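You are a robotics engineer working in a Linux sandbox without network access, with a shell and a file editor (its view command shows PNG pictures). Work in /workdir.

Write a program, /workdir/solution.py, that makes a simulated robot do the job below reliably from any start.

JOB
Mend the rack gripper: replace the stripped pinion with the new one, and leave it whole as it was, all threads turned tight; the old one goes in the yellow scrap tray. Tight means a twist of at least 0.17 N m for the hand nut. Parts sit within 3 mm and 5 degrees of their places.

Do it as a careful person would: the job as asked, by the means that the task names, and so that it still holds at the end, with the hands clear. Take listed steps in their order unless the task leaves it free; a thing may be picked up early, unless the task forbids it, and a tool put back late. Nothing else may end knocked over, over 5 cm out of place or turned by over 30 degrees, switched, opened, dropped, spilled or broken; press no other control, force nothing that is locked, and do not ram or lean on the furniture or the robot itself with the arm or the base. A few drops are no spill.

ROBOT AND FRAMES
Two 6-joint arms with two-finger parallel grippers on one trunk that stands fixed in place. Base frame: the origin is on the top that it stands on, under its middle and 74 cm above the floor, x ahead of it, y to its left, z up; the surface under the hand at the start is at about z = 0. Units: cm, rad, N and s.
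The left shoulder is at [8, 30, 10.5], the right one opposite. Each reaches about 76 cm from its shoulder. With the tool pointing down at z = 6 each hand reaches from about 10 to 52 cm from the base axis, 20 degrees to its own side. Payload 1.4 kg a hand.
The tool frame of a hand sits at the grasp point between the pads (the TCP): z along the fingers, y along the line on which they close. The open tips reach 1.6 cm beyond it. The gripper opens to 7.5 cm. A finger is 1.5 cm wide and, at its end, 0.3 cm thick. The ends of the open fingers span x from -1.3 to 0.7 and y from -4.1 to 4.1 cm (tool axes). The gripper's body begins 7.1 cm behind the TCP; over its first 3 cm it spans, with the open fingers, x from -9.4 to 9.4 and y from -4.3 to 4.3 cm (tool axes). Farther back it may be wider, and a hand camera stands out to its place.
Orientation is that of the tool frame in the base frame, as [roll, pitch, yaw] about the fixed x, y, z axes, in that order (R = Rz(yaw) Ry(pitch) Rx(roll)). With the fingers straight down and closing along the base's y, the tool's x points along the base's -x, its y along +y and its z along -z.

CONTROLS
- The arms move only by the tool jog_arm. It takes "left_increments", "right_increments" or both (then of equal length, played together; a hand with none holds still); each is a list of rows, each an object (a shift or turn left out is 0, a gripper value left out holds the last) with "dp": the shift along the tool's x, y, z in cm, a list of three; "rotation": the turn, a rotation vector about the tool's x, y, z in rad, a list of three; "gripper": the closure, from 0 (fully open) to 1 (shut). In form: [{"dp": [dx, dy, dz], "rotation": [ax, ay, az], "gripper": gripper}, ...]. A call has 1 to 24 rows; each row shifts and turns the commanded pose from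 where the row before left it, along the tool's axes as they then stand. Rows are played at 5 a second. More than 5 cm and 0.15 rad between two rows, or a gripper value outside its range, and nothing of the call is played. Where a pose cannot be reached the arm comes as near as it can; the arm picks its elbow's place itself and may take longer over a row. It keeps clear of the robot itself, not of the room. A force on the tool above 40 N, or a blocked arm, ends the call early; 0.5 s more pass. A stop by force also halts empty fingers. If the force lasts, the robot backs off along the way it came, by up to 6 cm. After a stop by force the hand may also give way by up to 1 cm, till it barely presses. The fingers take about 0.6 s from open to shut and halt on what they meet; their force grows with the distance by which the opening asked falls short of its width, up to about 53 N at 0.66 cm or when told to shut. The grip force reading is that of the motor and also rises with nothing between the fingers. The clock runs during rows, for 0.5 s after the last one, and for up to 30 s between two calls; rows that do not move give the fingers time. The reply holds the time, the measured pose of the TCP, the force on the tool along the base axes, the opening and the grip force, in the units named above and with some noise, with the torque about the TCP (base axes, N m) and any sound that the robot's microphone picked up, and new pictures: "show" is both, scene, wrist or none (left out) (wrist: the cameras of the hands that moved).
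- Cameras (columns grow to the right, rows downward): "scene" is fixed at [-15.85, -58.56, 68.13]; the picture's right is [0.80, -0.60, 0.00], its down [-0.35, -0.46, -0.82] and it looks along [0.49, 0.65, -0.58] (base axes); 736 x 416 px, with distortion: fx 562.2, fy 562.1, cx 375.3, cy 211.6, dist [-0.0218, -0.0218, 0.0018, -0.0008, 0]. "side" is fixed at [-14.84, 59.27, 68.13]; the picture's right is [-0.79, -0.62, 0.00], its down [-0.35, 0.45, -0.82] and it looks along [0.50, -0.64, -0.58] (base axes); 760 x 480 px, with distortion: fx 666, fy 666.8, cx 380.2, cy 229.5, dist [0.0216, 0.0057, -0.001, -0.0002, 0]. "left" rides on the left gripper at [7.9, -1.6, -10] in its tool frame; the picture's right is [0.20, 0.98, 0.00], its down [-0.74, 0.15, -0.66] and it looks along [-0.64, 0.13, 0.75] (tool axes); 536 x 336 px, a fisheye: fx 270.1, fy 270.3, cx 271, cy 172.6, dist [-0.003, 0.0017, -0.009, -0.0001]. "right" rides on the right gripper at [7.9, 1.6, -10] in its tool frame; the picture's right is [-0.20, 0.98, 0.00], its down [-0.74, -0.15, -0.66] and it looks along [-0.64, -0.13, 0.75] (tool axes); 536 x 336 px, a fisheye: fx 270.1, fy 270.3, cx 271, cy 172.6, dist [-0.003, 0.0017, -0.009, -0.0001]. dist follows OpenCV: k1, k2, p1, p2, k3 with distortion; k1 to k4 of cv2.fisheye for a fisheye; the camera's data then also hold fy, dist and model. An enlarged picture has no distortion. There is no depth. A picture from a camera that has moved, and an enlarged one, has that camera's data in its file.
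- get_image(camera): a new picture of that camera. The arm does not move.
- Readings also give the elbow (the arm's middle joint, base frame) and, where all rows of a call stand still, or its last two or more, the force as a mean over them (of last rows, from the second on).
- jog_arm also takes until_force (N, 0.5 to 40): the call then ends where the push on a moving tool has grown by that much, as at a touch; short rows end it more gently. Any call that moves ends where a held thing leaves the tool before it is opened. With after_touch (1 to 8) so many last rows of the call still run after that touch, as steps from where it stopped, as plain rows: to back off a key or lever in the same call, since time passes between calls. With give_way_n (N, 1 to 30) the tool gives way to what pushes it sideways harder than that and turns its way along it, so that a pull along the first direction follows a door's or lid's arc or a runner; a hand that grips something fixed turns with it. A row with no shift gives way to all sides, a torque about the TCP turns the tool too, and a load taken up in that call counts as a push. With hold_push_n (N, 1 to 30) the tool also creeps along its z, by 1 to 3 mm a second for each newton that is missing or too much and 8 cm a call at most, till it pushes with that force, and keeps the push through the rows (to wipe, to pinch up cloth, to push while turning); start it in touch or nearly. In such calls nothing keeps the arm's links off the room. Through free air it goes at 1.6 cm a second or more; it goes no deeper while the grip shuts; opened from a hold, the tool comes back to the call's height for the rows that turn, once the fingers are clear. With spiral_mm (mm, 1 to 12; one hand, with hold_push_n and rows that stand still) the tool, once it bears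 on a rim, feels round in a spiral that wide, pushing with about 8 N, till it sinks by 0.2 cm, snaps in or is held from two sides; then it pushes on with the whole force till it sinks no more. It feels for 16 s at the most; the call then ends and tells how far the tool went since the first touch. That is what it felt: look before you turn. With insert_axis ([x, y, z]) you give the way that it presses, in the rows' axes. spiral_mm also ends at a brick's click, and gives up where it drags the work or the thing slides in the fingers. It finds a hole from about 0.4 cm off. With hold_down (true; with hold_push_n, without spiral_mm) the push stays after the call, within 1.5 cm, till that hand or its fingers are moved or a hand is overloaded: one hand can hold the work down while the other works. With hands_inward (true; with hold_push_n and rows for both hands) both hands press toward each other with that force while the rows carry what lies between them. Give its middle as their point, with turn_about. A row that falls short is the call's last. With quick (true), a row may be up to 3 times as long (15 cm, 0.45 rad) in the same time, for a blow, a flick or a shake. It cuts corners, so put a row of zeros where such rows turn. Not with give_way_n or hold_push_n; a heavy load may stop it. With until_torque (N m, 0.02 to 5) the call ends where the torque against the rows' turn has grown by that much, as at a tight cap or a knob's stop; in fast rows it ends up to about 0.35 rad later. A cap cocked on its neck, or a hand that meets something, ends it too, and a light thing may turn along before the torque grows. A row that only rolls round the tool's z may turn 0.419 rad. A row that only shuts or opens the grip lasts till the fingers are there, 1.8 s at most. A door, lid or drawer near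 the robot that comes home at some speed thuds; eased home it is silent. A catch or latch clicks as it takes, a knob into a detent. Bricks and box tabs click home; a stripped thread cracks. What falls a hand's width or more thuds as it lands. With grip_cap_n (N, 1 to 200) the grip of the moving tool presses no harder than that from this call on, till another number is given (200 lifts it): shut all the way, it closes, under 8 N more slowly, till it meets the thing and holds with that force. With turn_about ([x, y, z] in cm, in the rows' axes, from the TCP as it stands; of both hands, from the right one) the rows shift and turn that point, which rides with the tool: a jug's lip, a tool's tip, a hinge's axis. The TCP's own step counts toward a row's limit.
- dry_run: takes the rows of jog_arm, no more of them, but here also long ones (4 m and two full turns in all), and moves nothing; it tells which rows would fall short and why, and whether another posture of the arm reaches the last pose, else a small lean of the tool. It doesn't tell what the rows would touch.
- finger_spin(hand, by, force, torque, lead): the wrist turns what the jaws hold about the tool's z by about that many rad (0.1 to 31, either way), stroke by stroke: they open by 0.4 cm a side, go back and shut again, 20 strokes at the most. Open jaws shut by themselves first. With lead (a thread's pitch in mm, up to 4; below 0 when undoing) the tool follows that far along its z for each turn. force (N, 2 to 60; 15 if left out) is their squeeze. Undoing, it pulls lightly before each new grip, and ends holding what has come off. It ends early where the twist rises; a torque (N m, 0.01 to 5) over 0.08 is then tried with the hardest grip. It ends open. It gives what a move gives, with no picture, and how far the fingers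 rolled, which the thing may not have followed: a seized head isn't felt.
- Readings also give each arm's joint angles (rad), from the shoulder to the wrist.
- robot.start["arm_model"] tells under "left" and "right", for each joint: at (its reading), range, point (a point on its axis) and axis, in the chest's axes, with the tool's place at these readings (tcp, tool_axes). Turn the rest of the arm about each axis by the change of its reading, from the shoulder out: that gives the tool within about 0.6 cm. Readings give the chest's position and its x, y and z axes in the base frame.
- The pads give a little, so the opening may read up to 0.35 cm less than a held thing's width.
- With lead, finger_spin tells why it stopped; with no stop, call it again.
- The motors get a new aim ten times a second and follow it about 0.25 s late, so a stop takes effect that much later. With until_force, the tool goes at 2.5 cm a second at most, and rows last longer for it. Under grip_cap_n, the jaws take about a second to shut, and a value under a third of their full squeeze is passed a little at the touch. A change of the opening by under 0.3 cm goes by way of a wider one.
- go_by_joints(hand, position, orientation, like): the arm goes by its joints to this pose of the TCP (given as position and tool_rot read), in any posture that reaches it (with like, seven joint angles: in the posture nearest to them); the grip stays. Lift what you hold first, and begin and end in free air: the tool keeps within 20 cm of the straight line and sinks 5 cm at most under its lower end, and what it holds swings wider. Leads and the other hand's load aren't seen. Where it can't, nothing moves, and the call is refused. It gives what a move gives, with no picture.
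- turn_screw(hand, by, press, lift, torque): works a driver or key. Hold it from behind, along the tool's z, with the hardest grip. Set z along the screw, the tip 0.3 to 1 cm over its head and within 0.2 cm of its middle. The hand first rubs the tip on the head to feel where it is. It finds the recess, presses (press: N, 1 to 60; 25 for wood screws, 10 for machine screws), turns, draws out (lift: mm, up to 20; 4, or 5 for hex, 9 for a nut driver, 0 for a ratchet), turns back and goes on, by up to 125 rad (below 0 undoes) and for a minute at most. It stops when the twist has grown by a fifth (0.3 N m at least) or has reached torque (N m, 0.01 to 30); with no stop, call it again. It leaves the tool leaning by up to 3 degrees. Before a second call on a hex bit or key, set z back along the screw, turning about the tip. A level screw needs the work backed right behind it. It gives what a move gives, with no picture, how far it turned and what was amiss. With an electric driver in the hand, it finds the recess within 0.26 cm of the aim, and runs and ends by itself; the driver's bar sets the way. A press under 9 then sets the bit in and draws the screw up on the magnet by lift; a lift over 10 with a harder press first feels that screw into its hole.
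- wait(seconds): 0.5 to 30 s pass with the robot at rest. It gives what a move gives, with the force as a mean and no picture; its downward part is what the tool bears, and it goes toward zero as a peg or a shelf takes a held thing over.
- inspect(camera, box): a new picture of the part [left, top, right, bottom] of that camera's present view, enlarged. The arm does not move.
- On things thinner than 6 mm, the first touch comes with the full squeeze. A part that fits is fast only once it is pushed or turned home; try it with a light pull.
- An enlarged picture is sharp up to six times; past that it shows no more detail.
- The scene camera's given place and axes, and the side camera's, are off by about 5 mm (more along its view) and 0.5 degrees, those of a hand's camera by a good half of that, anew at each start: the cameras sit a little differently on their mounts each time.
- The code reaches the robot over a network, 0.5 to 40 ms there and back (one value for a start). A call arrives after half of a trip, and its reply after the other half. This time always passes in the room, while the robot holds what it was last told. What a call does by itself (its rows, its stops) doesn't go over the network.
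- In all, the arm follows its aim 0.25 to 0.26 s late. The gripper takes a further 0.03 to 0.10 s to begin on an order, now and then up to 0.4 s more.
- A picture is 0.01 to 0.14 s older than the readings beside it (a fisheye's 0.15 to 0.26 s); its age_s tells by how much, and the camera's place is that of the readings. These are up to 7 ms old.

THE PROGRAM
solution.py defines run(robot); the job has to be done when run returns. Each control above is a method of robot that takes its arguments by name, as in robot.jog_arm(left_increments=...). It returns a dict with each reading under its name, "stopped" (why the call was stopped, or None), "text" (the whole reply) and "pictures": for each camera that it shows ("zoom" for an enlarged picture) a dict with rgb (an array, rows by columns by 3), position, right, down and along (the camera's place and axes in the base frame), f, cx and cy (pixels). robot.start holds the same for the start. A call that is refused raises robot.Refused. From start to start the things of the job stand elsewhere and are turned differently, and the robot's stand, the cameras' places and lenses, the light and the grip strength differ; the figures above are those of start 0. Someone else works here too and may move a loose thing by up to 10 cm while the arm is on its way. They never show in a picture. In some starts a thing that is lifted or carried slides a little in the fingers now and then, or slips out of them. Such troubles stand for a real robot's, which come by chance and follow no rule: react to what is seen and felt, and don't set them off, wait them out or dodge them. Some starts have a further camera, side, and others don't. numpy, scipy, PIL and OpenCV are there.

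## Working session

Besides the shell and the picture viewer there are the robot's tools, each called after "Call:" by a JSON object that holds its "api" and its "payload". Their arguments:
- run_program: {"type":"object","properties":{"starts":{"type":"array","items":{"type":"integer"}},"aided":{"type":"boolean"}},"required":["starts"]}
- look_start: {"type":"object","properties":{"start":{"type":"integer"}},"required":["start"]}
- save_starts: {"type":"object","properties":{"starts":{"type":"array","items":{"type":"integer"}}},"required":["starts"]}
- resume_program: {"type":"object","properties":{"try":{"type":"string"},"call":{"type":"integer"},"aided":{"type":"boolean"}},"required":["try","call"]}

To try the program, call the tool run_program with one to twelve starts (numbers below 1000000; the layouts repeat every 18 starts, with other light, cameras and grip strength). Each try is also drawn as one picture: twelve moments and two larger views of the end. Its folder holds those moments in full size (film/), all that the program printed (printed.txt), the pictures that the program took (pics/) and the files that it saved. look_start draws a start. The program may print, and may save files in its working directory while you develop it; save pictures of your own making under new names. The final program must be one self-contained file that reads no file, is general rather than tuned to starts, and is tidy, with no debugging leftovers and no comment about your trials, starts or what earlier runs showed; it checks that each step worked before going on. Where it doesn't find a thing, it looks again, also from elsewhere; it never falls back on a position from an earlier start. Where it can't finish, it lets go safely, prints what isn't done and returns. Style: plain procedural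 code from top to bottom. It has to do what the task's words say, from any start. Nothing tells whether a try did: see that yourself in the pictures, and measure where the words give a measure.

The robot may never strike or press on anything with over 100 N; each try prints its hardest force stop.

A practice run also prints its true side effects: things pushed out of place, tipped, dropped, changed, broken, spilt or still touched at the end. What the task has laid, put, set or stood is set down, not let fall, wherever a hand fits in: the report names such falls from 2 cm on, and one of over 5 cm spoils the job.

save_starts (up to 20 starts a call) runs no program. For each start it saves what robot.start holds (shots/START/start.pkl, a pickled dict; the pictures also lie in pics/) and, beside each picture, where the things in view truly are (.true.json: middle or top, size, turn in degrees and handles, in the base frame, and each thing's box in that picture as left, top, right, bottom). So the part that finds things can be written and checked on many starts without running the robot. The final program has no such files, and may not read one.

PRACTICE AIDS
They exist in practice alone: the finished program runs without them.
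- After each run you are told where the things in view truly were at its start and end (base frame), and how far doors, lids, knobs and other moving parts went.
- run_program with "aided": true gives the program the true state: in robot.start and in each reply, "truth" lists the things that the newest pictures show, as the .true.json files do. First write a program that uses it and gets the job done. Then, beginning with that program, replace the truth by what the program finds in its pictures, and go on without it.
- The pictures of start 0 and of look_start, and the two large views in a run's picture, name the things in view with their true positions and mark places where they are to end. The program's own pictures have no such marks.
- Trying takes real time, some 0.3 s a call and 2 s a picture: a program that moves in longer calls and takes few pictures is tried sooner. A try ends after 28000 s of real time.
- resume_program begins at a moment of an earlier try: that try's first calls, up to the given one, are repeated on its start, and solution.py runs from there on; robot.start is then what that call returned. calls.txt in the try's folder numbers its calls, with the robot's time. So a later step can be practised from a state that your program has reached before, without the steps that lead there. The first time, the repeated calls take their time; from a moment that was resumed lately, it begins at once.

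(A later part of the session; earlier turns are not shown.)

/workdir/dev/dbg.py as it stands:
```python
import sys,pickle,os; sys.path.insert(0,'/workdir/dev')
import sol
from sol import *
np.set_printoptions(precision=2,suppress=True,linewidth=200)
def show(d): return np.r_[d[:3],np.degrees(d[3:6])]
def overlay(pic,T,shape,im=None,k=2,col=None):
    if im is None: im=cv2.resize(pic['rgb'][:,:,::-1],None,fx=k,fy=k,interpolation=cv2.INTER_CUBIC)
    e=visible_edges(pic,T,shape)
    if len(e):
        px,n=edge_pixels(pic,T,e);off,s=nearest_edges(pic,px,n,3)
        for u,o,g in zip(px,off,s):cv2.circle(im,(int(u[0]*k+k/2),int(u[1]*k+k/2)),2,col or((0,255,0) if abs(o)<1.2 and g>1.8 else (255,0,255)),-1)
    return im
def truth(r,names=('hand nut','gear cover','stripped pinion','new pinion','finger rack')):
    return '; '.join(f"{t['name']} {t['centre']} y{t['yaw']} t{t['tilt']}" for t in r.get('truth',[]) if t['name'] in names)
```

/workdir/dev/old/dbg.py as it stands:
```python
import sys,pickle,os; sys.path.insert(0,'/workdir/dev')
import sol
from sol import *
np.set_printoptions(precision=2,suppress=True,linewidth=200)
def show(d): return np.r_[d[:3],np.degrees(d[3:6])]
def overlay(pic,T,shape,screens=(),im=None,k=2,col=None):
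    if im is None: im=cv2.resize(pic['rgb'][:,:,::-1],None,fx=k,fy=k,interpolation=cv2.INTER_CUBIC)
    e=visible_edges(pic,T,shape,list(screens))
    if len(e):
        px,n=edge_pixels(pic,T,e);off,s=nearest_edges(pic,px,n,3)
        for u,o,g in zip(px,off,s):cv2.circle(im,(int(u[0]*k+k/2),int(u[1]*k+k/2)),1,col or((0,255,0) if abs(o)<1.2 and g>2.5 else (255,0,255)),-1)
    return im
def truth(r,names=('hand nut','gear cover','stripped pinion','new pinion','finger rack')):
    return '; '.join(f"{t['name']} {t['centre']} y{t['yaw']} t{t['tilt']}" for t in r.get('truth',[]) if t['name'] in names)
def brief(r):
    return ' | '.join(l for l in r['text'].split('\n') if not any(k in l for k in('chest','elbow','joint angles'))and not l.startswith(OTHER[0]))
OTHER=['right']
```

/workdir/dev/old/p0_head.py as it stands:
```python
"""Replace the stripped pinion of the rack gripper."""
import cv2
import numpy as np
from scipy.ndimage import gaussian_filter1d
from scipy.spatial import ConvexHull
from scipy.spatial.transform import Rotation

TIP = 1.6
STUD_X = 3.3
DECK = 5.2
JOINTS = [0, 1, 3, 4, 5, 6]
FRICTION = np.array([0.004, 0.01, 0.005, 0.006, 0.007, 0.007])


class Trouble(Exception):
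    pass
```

View /workdir/v/a.png

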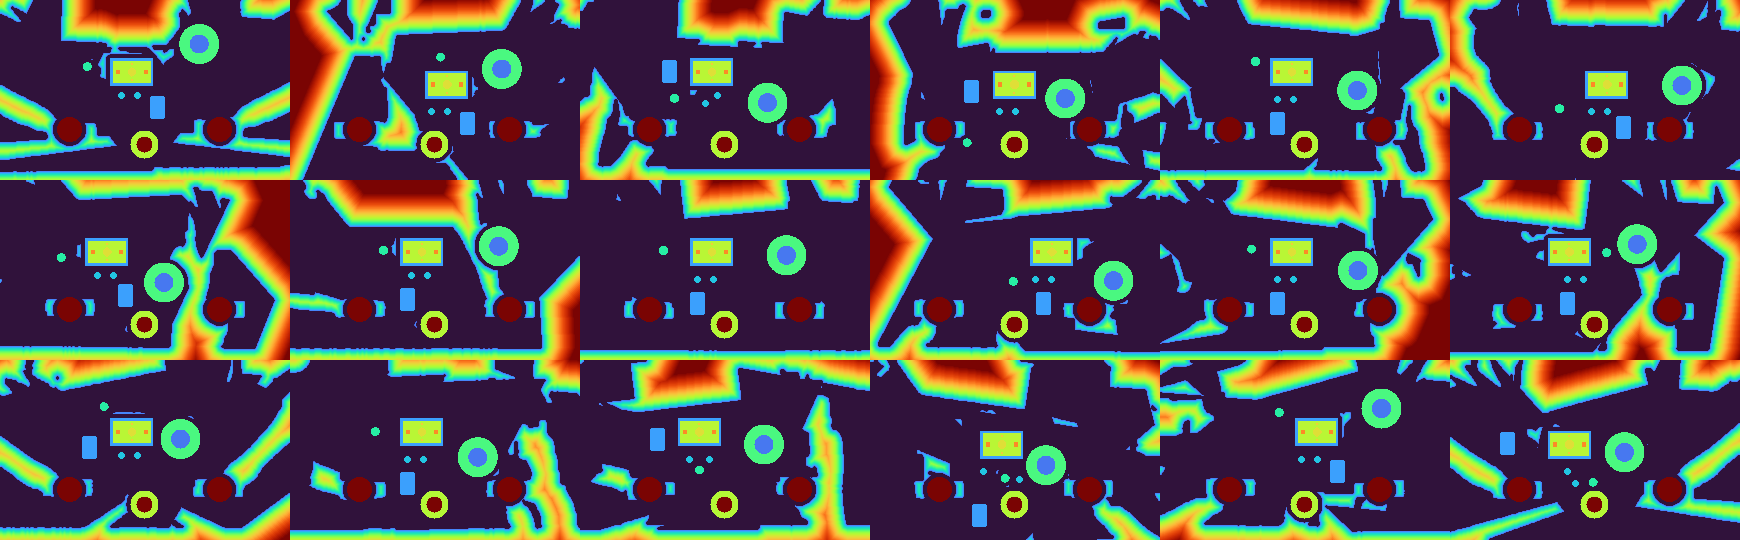

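```bash
cd /workdir; ls; ls dev runs; wc -l dev/p*_*.py; cat solution.py; cat dev/build.sh; cat dev/log.py
```

```text
dev
mont.py
pics
runs
shots
solution.py
start0
summ.py
v
dev:
__pycache__
base.py
build.sh
core.py
dbg.py
exp.py
fake.py
fitdims.py
log.py
multifit.py
old
p0_head.py
p1_geometry.py
p2_shapes.py
p3_vision.py
p4_arms.py
p5_ways.py
p6_looking.py
p7_finding.py
p8_handling.py
p9_job.py
pk.py
poses13.pkl
rect.py
sol.py
t1.py
t2.py
t3.py
t4.py
t5.py
t_spot.py

runs:
002_start1
003_start4
004_start13
005_start13
006_start13
006_start6
007_start13
008_start13
009_start13
010_start13
011_start13
012_start13
   30 dev/p0_head.py
  120 dev/p1_geometry.py
   83 dev/p2_shapes.py
  197 dev/p3_vision.py
  160 dev/p4_arms.py
  154 dev/p5_ways.py
  146 dev/p6_looking.py
   84 dev/p7_finding.py
  225 dev/p8_handling.py
   81 dev/p9_job.py
 1280 total
import sys; sys.path.insert(0,'/workdir/dev')
from log import *
def run(robot):
    robot=Spy(robot);room=sol.new_room(robot.start)
    try:
        sol.survey(robot,room);keep(room,'survey')
        near,far,cover,old,new=room['parts']
        for p in(near,far,cover):sol.take_off(robot,room,p);keep(room,p['name'])
        sol.scrap(robot,room,old);keep(room,'scrap')
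        sol.fit_pinion(robot,room,new);keep(room,'pinion')
        sol.fit_cover(robot,room,cover);keep(room,'cover')
        sol.start_nut(robot,room,near,-3.3);keep(room,'nut')
    except Exception:
        keep(room,'error');traceback.print_exc(file=sys.stdout)
#!/bin/bash
cd /workdir/dev; cat p[0-9]_*.py > sol.py; python3 -c "import sol"
"""Development logging wrapped round sol's functions."""
from dbg import *
import time,traceback
LOG=open('log.txt','w');T0=time.time();STATE={'n':0,'calls':0,'clock':0,'truth':[]}
def say(*a):
    print('%3d %5.0f'%(STATE['calls'],STATE['clock']),*a,file=LOG,flush=True)
class Spy:
    def __init__(s,robot,first=0):s.robot=robot;s.start=robot.start;s.Refused=robot.Refused;STATE['calls']=first
    def __getattr__(s,name):
        def f(**k):
            r=getattr(s.robot,name)(**k);STATE['calls']+=1
            STATE['clock']=r.get('clock',STATE['clock']);STATE['reply']=r if 'left_force' in r else STATE.get('reply')
            if r.get('truth'):STATE['truth']=r['truth']
            if r.get('stopped'):say('STOPPED',r['stopped'])
            for l in r['text'].split('\n'):
                if 'sound' in l or 'hear' in l or 'short' in l:say('TEXT',l)
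            return r
        return f
def tr(name=None):
    return '; '.join(f"{t['centre']} y{t['yaw']:.0f} t{t['tilt']}" for t in STATE['truth'] if name in t['name'] and 'centre' in t)
def P(T):return '-' if T is None else f'{T[:3,3]} y{np.degrees(heading(T)):.1f} t{np.degrees(min(lean(T),np.pi-lean(T))):.1f}'
def key(part):return {'blue':'hand nut','tinted':'gear cover','brown':'stripped','white':'new pinion'}[part['colour']]
def wrapf(name,after=None,before=None):
    f=getattr(sol,name)
    def g(*a,**k):
        b=before(*a,**k) if before else None
        r=f(*a,**k)
        if after:after(r,b,*a,**k)
        return r
    setattr(sol,name,g)
def fs(r,b,picture,guesses,shape,*a,**k):
    STATE['q']=r[1];n=STATE['calls']
    cv2.imwrite('f%03d.jpg'%n,overlay(picture,r[0],shape,k=1),[1,88]);STATE['pic']=picture
    pickle.dump((dict(picture,tones=None),guesses,r),open('f%03d.pkl'%n,'wb'))
def force(arm):
    r=STATE['reply'];h=arm['hand'];return f"F{r[h+'_force']} Mz{r[h+'_moment'][2]} o{r[h+'_opening']} g{r[h+'_grasp_force']}"
def err(arm):return show(difference(true_pose(arm),meant_pose(arm)))
wrapf('find_shape',fs)
wrapf('take_bearings',lambda r,b,robot,room,arm,*a:say('  bearings q%.2f'%STATE['q'],show(difference(true_pose(arm),b)),'err',err(arm)),lambda robot,room,arm,*a:true_pose(arm))
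wrapf('calibrate_camera',lambda r,b,robot,room,arm:say('mount q%.2f'%STATE['q'],show(difference(arm['mount'],b))),lambda robot,room,arm:arm['mount'])
wrapf('calibrate_arm',lambda r,b,robot,room,arm,f:say('calibrated',arm['hand'],'q%.2f'%STATE['q'],P(room['housing']),tr('housing'),arm['offsets']*1000))
wrapf('find_housing',lambda r,b,robot,room:say('housing q%.2f'%STATE['q'],P(room['housing'])))
wrapf('find_tray',lambda r,b,robot,room:say('tray',P(room['tray']),tr('tray')))
wrapf('sight_part',lambda r,b,robot,room,c,part,span:say('  sight',c,part['name'],r,'q%.2f'%STATE['q'],P(part['pose']),'true',tr(key(part))))
wrapf('check_hold',lambda r,b,robot,room,arm:say('  hold',r,'q%.2f'%STATE['q'],show(difference(arm['hold'],b)),P(true_pose(arm)@arm['hold']),'true',tr(key(arm['held']))),lambda robot,room,arm:arm['hold'])
wrapf('measure_racks',lambda r,b,room,p:say('racks',np.array(room['racks']),tr('finger rack')))
wrapf('free_spot',lambda r,b,room,part,arms:say('spot',part['name'],P(r)))
wrapf('glide',lambda r,b,robot,arm,T,*a:say('    glide',arm['hand'],P(T),'err',err(arm),force(arm)))
wrapf('travel',lambda r,b,robot,room,arm,T:say('    travel',arm['hand'],P(T),'err',err(arm)))
wrapf('arrive',lambda r,b,robot,room,arm,T:say('    arrive',arm['hand'],P(T),'err',err(arm)))
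wrapf('stroke',lambda r,b,robot,arm,*a,**k:say('    stroke err',err(arm),force(arm),tr('hand nut')))
wrapf('press_home',lambda r,b,*a:say('  press_home',r,tr('pinion'),tr('cover'),tr('rack')))
wrapf('spot_tray',lambda r,b,p:say('  tray spot %.1f'%r[0],P(r[1])))
def keep(room,name):
    pickle.dump(room,open('room%d.pkl'%STATE['calls'],'wb'));say('=====',name,'real %.0f'%(time.time()-T0));print(name,STATE['calls'],STATE['clock'],'real %.0f'%(time.time()-T0))
def restore(robot,run,call):
    room=pickle.load(open(f'/workdir/runs/{run}/room{call}.pkl','rb'))
    for arm in room['arms'].values():note_reply(arm,robot.start) if 'left_position' in robot.start else None
    return Spy(robot,call),room
```

```bash
cd /workdir; cat dev/p0_head.py dev/p1_geometry.py dev/p2_shapes.py dev/p3_vision.py
```

```text
"""Replace the stripped pinion of the rack gripper.

Lengths are in cm. A pose is a 4 x 4 matrix in the base frame. The housing's origin is on the table under its pin,
with x along the studs; a loose part's origin is the middle of its foot.
"""
import cv2
import numpy as np
from scipy.ndimage import gaussian_filter1d, maximum_filter1d
from scipy.optimize import least_squares
from scipy.spatial import ConvexHull
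from scipy.spatial.transform import Rotation

TIP = 1.6
JOINTS = [0, 1, 3, 4, 5, 6]
FRICTION = np.array([0.004, 0.01, 0.005, 0.006, 0.007, 0.007])

FLOOR, DECK, PIN_TOP, STUD_TOP, RACK_TOP = 4.1, 5.15, 5.6, 7.2, 9.9
STUD_X, FINGER_Y = 3.3, 5.67
TEETH, TOOTH_PITCH, PITCH_RADIUS = 14, 0.2 * np.pi, 1.4
THREAD_LEAD, THREAD_LENGTH = 0.1 / (2 * np.pi), 0.6

YAWS = np.arange(TEETH) * 2 * np.pi / TEETH
CELL = 0.4
GRID = np.stack(np.meshgrid(np.arange(-14, 58, CELL), np.arange(-58, 58, CELL), indexing="ij"), -1)


class Trouble(Exception):
    """A step did not work; it may be tried again."""


# ---------------------------------------------------------------- geometry

def frame(position=(0, 0, 0), rotation=None):
    T = np.eye(4)
    T[:3, 3] = position
    if rotation is not None:
        T[:3, :3] = rotation
    return T


def turn(vector):
    return Rotation.from_rotvec(vector).as_matrix()


def turn_vector(R):
    return Rotation.from_matrix(R).as_rotvec()


def upright(position, yaw=0.0):
    return frame(position, turn([0, 0, yaw]))


def downward(position, yaw):
    """A tool pose with the fingers straight down; at yaw 0 the hand's camera is on the -x side."""
    return frame(position, turn([0, 0, yaw]) @ np.diag([-1.0, 1, -1]))


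def raised(T, height):
    return frame([0, 0, height]) @ T


def inverse(T):
    return frame(-T[:3, :3].T @ T[:3, 3], T[:3, :3].T)


def carry(T, points):
    return np.asarray(points, float) @ T[:3, :3].T + T[:3, 3]


def difference(A, B):
    """The shift and turn that take B to A, along the axes that both are given in."""
    return np.r_[A[:3, 3] - B[:3, 3], turn_vector(A[:3, :3] @ B[:3, :3].T)]


def displaced(T, change):
    return frame(T[:3, 3] + change[:3], turn(change[3:]) @ T[:3, :3])


def nearest_rotation(M):
    u, _, vt = np.linalg.svd(M)
    return u @ vt


def heading(T):
    return np.arctan2(-T[0, 1], T[1, 1])


def lean(T):
    return np.arccos(np.clip(T[2, 2], -1, 1))


def wrap(angle, period=2 * np.pi):
    return (angle + period / 2) % period - period / 2


def length(v):
    return np.linalg.norm(v, axis=-1)


def segment(a, b, spacing=0.3):
    """Samples of a straight edge; each row holds a point and the edge's direction."""
    a, b = np.array(a, float), np.array(b, float)
    count = max(1, round(length(b - a) / spacing))
    share = (np.arange(count) + 0.5) / count
    return np.c_[a + share[:, None] * (b - a), np.tile((b - a) / length(b - a), (count, 1))]


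def rectangle(x, y, z, spacing=0.3):
    corners = [(-x, -y, z), (x, -y, z), (x, y, z), (-x, y, z)]
    return np.vstack([segment(corners[i - 1], corners[i], spacing) for i in range(4)])


def circle(x, y, z, radius, count=24):
    a = np.arange(count) * 2 * np.pi / count
    return np.c_[x + radius * np.cos(a), y + radius * np.sin(a), np.full(count, z), -np.sin(a), np.cos(a), 0 * a]


def block(xs, ys, zs):
    return np.array([(x, y, z) for x in xs for y in ys for z in zs], float)


def drum(x, y, zs, radius):
    return np.vstack([circle(x, y, z, radius, 16)[:, :3] for z in zs])


def placed(T, shape):
    """A shape is a pair: samples of its edges, and the corner points of convex solids that fill it."""
    edges, solids = shape
    return np.c_[carry(T, edges[:, :3]), edges[:, 3:] @ T[:3, :3].T], [carry(T, s) for s in solids]


def joined(shapes):
    return np.vstack([edges for edges, _ in shapes]), [s for _, solids in shapes for s in solids]


def hidden(points, eye, solids):
    rays = eye - points
    rays /= length(rays)[:, None]
    blocked = np.zeros(len(points), bool)
    for solid in solids:
        faces = ConvexHull(solid).equations
        slope = rays @ faces[:, :3].T
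        slope[np.abs(slope) < 1e-9] = 1e-9
        cross = -(points @ faces[:, :3].T + faces[:, 3] + 0.03) / slope
        enter = np.where(slope < 0, cross, -np.inf).max(1)
        leave = np.where(slope > 0, cross, np.inf).min(1)
        blocked |= (enter < leave) & (leave > 0)
    return blocked


# ---------------------------------------------------------------- shapes of the things

def body_shape():
    edges = [rectangle(4.4, 7.6, DECK), rectangle(4.4, 7.6, 3.6, 0.5), rectangle(2.32, 7.23, DECK),
             rectangle(5.52, 8.58, 0.56, 0.5), circle(-STUD_X, 0, STUD_TOP, 0.2, 8), circle(STUD_X, 0, STUD_TOP, 0.2, 8)]
    solids = [block((-4.4, 4.4), (-7.6, 7.6), (3.6, FLOOR))]
    for side in (-1, 1):
        solids += [block((side * 2.32, side * 4.4), (-7.6, 7.6), (3.6, DECK)),
                   block((-4.4, 4.4), (side * 7.23, side * 7.6), (3.6, DECK))]
    return np.vstack(edges), solids


def rack_shape():
    """The rack on the +x side, with its finger at +y and a gap between two teeth at y = 0."""
    edges = [segment((x, y, 5.6), (x, y, 9.6), 0.4) for x in (-0.865, 0.865) for y in (5.17, 6.38)]
    edges += [segment((x, 5.4, 9.86), (x, 6.2, 9.86)) for x in (-0.865, 0.865)]
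    edges += [segment((-0.6, 6.38, 9.86), (0.6, 6.38, 9.86)), segment((1.75, -2.8, 5.14), (2.25, -2.8, 5.14), 0.15)]
    for y in (np.arange(-4, 6) + 0.5) * TOOTH_PITCH:
        edges += [segment((1.25, y + side * 0.066, 5.14), (1.69, y + side * 0.223, 5.14), 0.22) for side in (-1, 1)]
    solids = [block((-0.865, 0.865), (5.17, 6.38), (FLOOR, 9.86)), block((-0.75, 0.75), (4.95, 5.3), (7.4, 9.7))]
    return np.vstack(edges), solids


def nut_shape():
    edges = [circle(0, 0, 1.3, 1.172, 48), circle(0, 0, 1.3, 0.336, 20), circle(0, 0, 0.44, 1.2, 48)]
    return np.vstack(edges), [drum(0, 0, (0.44, 1.3), 1.19), drum(0, 0, (0, 0.44), 0.7)]


def cover_shape():
    """The cover is clear, so it hides nothing."""
    edges = [rectangle(4.39, 2.795, z) for z in (0.02, 0.78)]
    edges += [circle(x, 0, z, radius, count) for z in (0.02, 0.78)
              for x, radius, count in ((-STUD_X, 0.37, 12), (0, 0.88, 24), (STUD_X, 0.37, 12))]
    return np.vstack(edges), []


def pinion_shape():
    flank = [(1.2, 0.146), (1.4, 0.134), (1.58, 0.061)]
    tooth = [segment((a[0], side * a[1], 1), (b[0], side * b[1], 1), 0.1)
             for a, b in zip(flank, flank[1:]) for side in (-1, 1)] + [segment((1.6, -0.03, 1), (1.6, 0.03, 1))]
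    hub = [circle(0, 0, 2.4, 0.7, 30), circle(0, 0, 2.4, 0.333, 20), circle(0, 0, 2.3, 0.8, 30)]
    solids = [drum(0, 0, (0, 1), 1.12), np.r_[drum(0, 0, (0, 2.3), 0.8), drum(0, 0, [2.4], 0.7)]]
    return joined([(np.vstack(hub), solids)]
                  + [placed(upright([0, 0, 0], k * 2 * np.pi / TEETH), (np.vstack(tooth), [])) for k in range(TEETH)])


def finger_shape(opening):
    edges, solids = [], []
    for side in (-1, 1):
        at = np.array([0, side * opening / 2, 0])
        mirror = np.array([1, side, 1])
        for a, b in (((0.66, 0.243, 1.2), (0.666, 0.545, -0.5)), ((0.698, 0.655, -1.3), (0.707, 1.779, -4)),
                     ((-1.6, -0.047, 0), (-3.82, 0.069, -2.5)), ((0.49, 0.08, TIP), (0.49, 0.2, TIP))):
            edges.append(segment(at + mirror * a, at + mirror * b, 0.06 if a[2] == TIP else 0.15))
        tip = np.r_[block((0.72, -0.7), (-0.03, 0.28), [1.68]), block((0.75, -2.7), (-0.03, 0.72), [-1.2])]
        root = np.r_[tip[4:], block((0.8, -8), (-0.03, 3.2), [-7])]
        solids += [at + mirror * tip, at + mirror * root]
    return np.vstack(edges), solids


def hand_points(opening):
    """Points on the underside of the fingers, the gripper's body and its camera (tool axes)."""
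    points = [block(np.linspace(0.7, back, 4), (-opening / 2 - thick, opening / 2 + thick, -opening / 2, opening / 2), [z])
              for z, back, thick in ((TIP, -0.6, 0.25), (0, -1.7, 0.5), (-1.3, -2.8, 0.7), (-2.6, -3.9, 1.2),
                                     (-4, -5.2, 1.8), (-5.5, -6.6, 2.2))]
    points += [block(np.linspace(-9.4, 1.5, 6), np.linspace(-5, 5, 5), [-7]), block((4, 6, 8, 9.6), (-3, 0, 3), [-8.5])]
    return np.vstack(points)


def new_part(name, colour):
    """A loose part. It is gripped across its width with the fingertips at grip above its foot."""
    part = {"name": name, "colour": colour, "pose": None, "seated": False, "lost": False}
    if colour == "blue":
        part.update(shape=nut_shape(), outline=drum(0, 0, (0, 1.3), 1.25), width=2.25, grip=0.25, period=None)
    elif colour == "tinted":
        part.update(shape=cover_shape(), outline=np.r_[rectangle(4.4, 2.8, 0, 0.8), rectangle(4.4, 2.8, 0.8, 0.8)][:, :3],
                    width=5.5, grip=0.15, period=np.pi)
    else:
        part.update(shape=pinion_shape(), outline=np.r_[drum(0, 0, (0, 1), 1.6), drum(0, 0, [2.4], 0.8)],
                    width=1.5, grip=1.3, period=2 * np.pi / TEETH)
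    return dict(part, height=part["outline"][:, 2].max(), radius=length(part["outline"][:, :2]).max())


# ---------------------------------------------------------------- fitting shapes to pictures

def camera_pose(picture):
    return frame(picture["position"], nearest_rotation(np.c_[picture["right"], picture["down"], picture["along"]]))


def project(picture, points):
    points = carry(inverse(picture["pose"]), points)
    xy = points[:, :2] / np.maximum(points[:, 2:], 1e-3)
    if picture.get("model") == "fisheye":
        r = np.maximum(length(xy), 1e-9)
        angle = np.arctan(r)
        xy = xy * (angle * np.polyval([*picture["dist"][::-1], 1], np.minimum(angle, 1.2) ** 2) / r)[:, None]
    elif "dist" in picture:
        r2 = np.minimum((xy ** 2).sum(1), 1.5)
        xy = xy * np.polyval([*picture["dist"][1::-1], 1], r2)[:, None]
    return xy * [picture["f"], picture.get("fy", picture["f"])] + [picture["cx"], picture["cy"]]


def within(picture, pixels, margin=4):
    size = np.array(picture["rgb"].shape[1::-1])
    return ((pixels >= margin) & (pixels <= size - 1 - margin)).all(-1)


def edge_pixels(picture, T, edges):
    points = carry(T, edges[:, :3])
    pixels = project(picture, points)
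    along = project(picture, points + 0.01 * edges[:, 3:] @ T[:3, :3].T) - pixels
    return pixels, np.c_[along[:, 1], -along[:, 0]] / np.maximum(length(along), 1e-9)[:, None]


def visible_edges(picture, T, shape):
    """The edge samples that are in the picture and not behind the shape itself or one of the picture's screens."""
    edges, solids = shape
    points = carry(T, edges[:, :3])
    seen = ~hidden(points, picture["pose"][:3, 3], [carry(T, solid) for solid in solids] + picture["screens"])
    return edges[seen & within(picture, project(picture, points))]


def nearest_edges(picture, pixels, normals, reach):
    """How far along its normal each pixel is from a colour edge, and how strong that edge is."""
    steps = np.arange(-reach - 2, reach + 2.01, 0.5)
    profile = 0
    for aside in (-1.2, 0, 1.2):
        spots = (pixels + aside * normals[:, ::-1] * [-1, 1])[:, None] + steps[:, None] * normals[:, None]
        profile = profile + cv2.remap(picture["tones"], spots.astype(np.float32), None, cv2.INTER_LINEAR,
                                      borderMode=cv2.BORDER_REPLICATE) / 3
    slope = 2 * length(gaussian_filter1d(profile, 1.5, axis=1, order=1))
    peak = np.zeros(slope.shape, bool)
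    peak[:, 4:-4] = (slope[:, 4:-4] >= slope[:, 3:-5]) & (slope[:, 4:-4] > slope[:, 5:-3])
    merit = peak * np.sqrt(slope) * np.exp(-(steps / reach) ** 2)
    best = np.clip(merit.argmax(1), 1, len(steps) - 2)
    before, top, after = (slope[np.arange(len(best)), best + k] for k in (-1, 0, 1))
    offset = steps[best] + np.clip(0.25 * (before - after) / np.minimum(before - 2 * top + after, -1e-9), -0.5, 0.5)
    return offset, top * peak.any(1)


def edge_field(picture):
    """At each pixel, twice the direction across the edge there, as a vector whose length tells how clear it is."""
    smooth = cv2.GaussianBlur(picture["tones"], (0, 0), 1.5)
    slope = cv2.Sobel(smooth, -1, 1, 0) / 8 + 1j * cv2.Sobel(smooth, -1, 0, 1) / 8
    field = (slope ** 2).sum(2) / ((np.abs(slope) ** 2).sum(2) + 3)
    return cv2.GaussianBlur(np.dstack([field.real, field.imag]).astype(np.float32), (0, 0), 1.5)


def best_guesses(picture, guesses, shape, span):
    """The guessed poses, each moved level by up to span cm to where it best lies on the picture's edges; best first."""
    eye, middle = picture["pose"], shape[0][:, :3].mean(0)
    scale = picture["f"] / max(carry(inverse(eye) @ guesses[0], middle)[2], 5)
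    reach = int(min(span * scale, 200))
    field = np.pad(edge_field(picture), ((reach, reach), (reach, reach), (0, 0)))
    found = []
    for T in guesses:
        pixels, normals = edge_pixels(picture, T, visible_edges(picture, T, shape))
        score = np.zeros((2 * reach + 1, 2 * reach + 1), np.float32)
        for (u, v), normal in zip(np.round(pixels).astype(int), (normals @ [1, 1j]) ** 2):
            score += field[v:v + 2 * reach + 1, u:u + 2 * reach + 1] @ np.float32([normal.real, normal.imag])
        v, u = np.unravel_index(score.argmax(), score.shape)
        ray = carry(T, middle) - eye[:3, 3]
        moved = ray + eye[:3, :2] @ [u - reach, v - reach] / scale
        found.append((score.max() / (len(pixels) + 30), frame(moved * ray[2] / moved[2] - ray) @ T))
    return [T for _, T in sorted(found, key=lambda pair: -pair[0])]


def fit_shape(picture, T, shape, freedom, reaches=(8, 6, 4, 3, 2.5)):
    """Pull a shape's pose onto the picture's edges; freedom tells how far it may be off along and about its axes.

    Returns the pose and the share of its visible edges that the picture bears out.
    """
    guess, firmness = T, 0.5 / np.square(freedom)
    for reach in reaches:
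        edges = visible_edges(picture, T, shape)
        if len(edges) < 20:
            return T, 0.0
        pixels, normals = edge_pixels(picture, T, edges)
        offset, strength = nearest_edges(picture, pixels, normals, reach)
        found = pixels + offset[:, None] * normals

        def misses(pose):
            return ((project(picture, carry(pose, edges[:, :3])) - found) * normals).sum(1)

        for _ in range(3):
            miss = misses(T)
            J = np.array([misses(T @ displaced(np.eye(4), step)) - miss for step in 1e-4 * np.eye(6)]).T / 1e-4
            weight = np.clip((strength - 1) / 6, 0, 1) / (1 + (4 * miss / reach) ** 2)
            strayed = difference(inverse(guess) @ T, np.eye(4))
            step = np.linalg.solve(J.T @ (J * weight[:, None]) + np.diag(firmness),
                                   -J.T @ (weight * miss) - firmness * strayed)
            T = T @ displaced(np.eye(4), step)
    return T, float(np.mean((np.abs(misses(T)) < 0.4 * reaches[-1]) & (strength > 1.8)))


def find_shape(picture, guesses, shape, span, freedom, tries=2):
    """The best fit that starts from one of the guessed poses."""
    fits = [fit_shape(picture, T, shape, freedom, (14, 11, 8, 6, 4, 3, 2.5))
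            for T in best_guesses(picture, guesses, shape, span)[:tries]]
    return max(fits, key=lambda fit: fit[1])


# ---------------------------------------------------------------- colours, seen from above

def table_colour(picture):
    rgb = picture["rgb"] + 4.0
    return np.median(rgb[(rgb[..., 1] > 1.1 * rgb[..., 0]) & (rgb[..., 1] > 0.95 * rgb[..., 2]) & (rgb[..., 1] > 45)], 0)


def colour_mask(picture, colour):
    """Colours are judged against the table's green, which takes out the camera's cast."""
    logs = np.log((cv2.GaussianBlur(picture["rgb"].astype(np.float32), (0, 0), 0.8) + 4) / picture["green"])
    red, light, blue = logs[..., 0] - logs[..., 1], logs[..., 1], logs[..., 2] - logs[..., 1]
    pale, warm = red + blue, red - blue
    return {"table": (pale < 0.11) & (pale > -0.3) & (np.abs(warm) < 0.3) & (light > -1.1),
            "white": (pale > 0.14) & (pale < 0.55) & (np.abs(warm) < 0.35) & (light > -0.2),
            "tinted": (pale > 0.06) & (pale < 0.22) & (warm < -0.02) & (light > -0.55) & (light < 0.3),
            "blue": (blue > 0.45) & (warm < -0.6),
            "brown": (red > 0.2) & (red < 0.75) & (warm > 0.33) & (blue > -0.65) & (light < -0.1),
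            "yellow": (blue < -0.65) & (red < 0.8),
            "red": red > 0.8}[colour]


def plan_view(picture, colour, height):
    """For each cell of the grid, whether the picture shows this colour at that height over it."""
    pixels = project(picture, np.c_[GRID.reshape(-1, 2), np.full(GRID[..., 0].size, height)]).reshape(GRID.shape)
    mask = colour_mask(picture, colour).astype(np.float32)
    return cv2.remap(mask, pixels.astype(np.float32), None, cv2.INTER_LINEAR)


def footprint(cells, T, half):
    """Which of the cells lie in a rectangle about the pose T."""
    return (np.abs((cells - T[:2, 3]) @ upright([0, 0, 0], heading(T))[:2, :2]) <= half).all(-1)


def colour_pattern(colour):
    """What a thing looks like from above, as patches.

    Each has a colour, a height, a middle, an outer and an inner half size, and the colour's share in it when the
    thing is not there and when it is.
    """
    if colour == "red":
        return ([("red", 8.3, (0, y), (0.8, 0.6), 0, -0.1, 1) for y in (-5.8, 5.8)]
                + [("blue", 7, (x, 0), (0.8, 0.8), 0, -0.1, 1) for x in (-STUD_X, STUD_X)]
                + [("table", 4.5, (0, 0), (4.2, 7.4), 0, 0.5, 0), ("table", 2, (0, 0), (10, 13), (7, 10), -0.2, 1)])
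    height, half = (0.5, (4.4, 2.8)) if colour == "tinted" else (1, (0.9, 0.9))
    gap = 1.3 if half[0] < 1 else 0.6
    ring = ((0, 0), np.add(half, gap + 1.2), np.add(half, gap))
    return [(colour, height, (0, 0), half, 0, 0, 1), ("table", height, (0, 0), half, 0, 0.5 + (colour == "tinted"), 0),
            (colour, height, *ring, 0.3 + 0.4 * (gap < 1), 0), ("table", height, *ring, -0.3, 1)]


def spot(picture, colour, level=0.0):
    """Places where a thing of this colour may stand at that level, as pairs of a score (up to 1) and a pose."""
    patches = [(plan_view(picture, shade, level + height), *rest) for shade, height, *rest in colour_pattern(colour)]
    yaws = np.arange(-9, 9) * np.pi / 18 if colour in ("red", "tinted") else [0]
    scores = np.ones((len(yaws), *GRID.shape[:2]), np.float32)
    for score, yaw in zip(scores, yaws):
        for seen, middle, outer, inner, absent, present in patches:
            reach = np.ceil((length(middle) + length(outer)) / CELL)
            cells = CELL * np.mgrid[-reach:reach + 1, -reach:reach + 1].transpose(1, 2, 0)
            T = upright([0, 0, 0], yaw) @ frame([*middle, 0])
            kernel = footprint(cells, T, outer) & ~footprint(cells, T, np.subtract(inner, 1e-6))
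            share = cv2.filter2D(seen, -1, (kernel / kernel.sum()).astype(np.float32))
            score *= np.maximum((share - absent) / (present - absent), 0)
    best, places = scores.max(0), []
    for _ in range(4):
        cell = np.unravel_index(best.argmax(), best.shape)
        places.append((float(best[cell]), upright([*GRID[cell], level], yaws[scores[:, cell[0], cell[1]].argmax()])))
        best[length(GRID - GRID[cell]) < 1 + length(patches[0][2])] = -1
    return places


def spot_tray(picture):
    """The radius and the pose of the largest yellow disc that the picture shows."""
    yellow = cv2.morphologyEx((plan_view(picture, "yellow", 1.6) > 0.5).astype(np.uint8), cv2.MORPH_CLOSE, np.ones((3, 3)))
    radii = CELL * cv2.distanceTransform(yellow, cv2.DIST_L2, 5)
    return radii.max(), upright([*GRID[radii >= radii.max() - 0.3].mean(0), 0.4])
```

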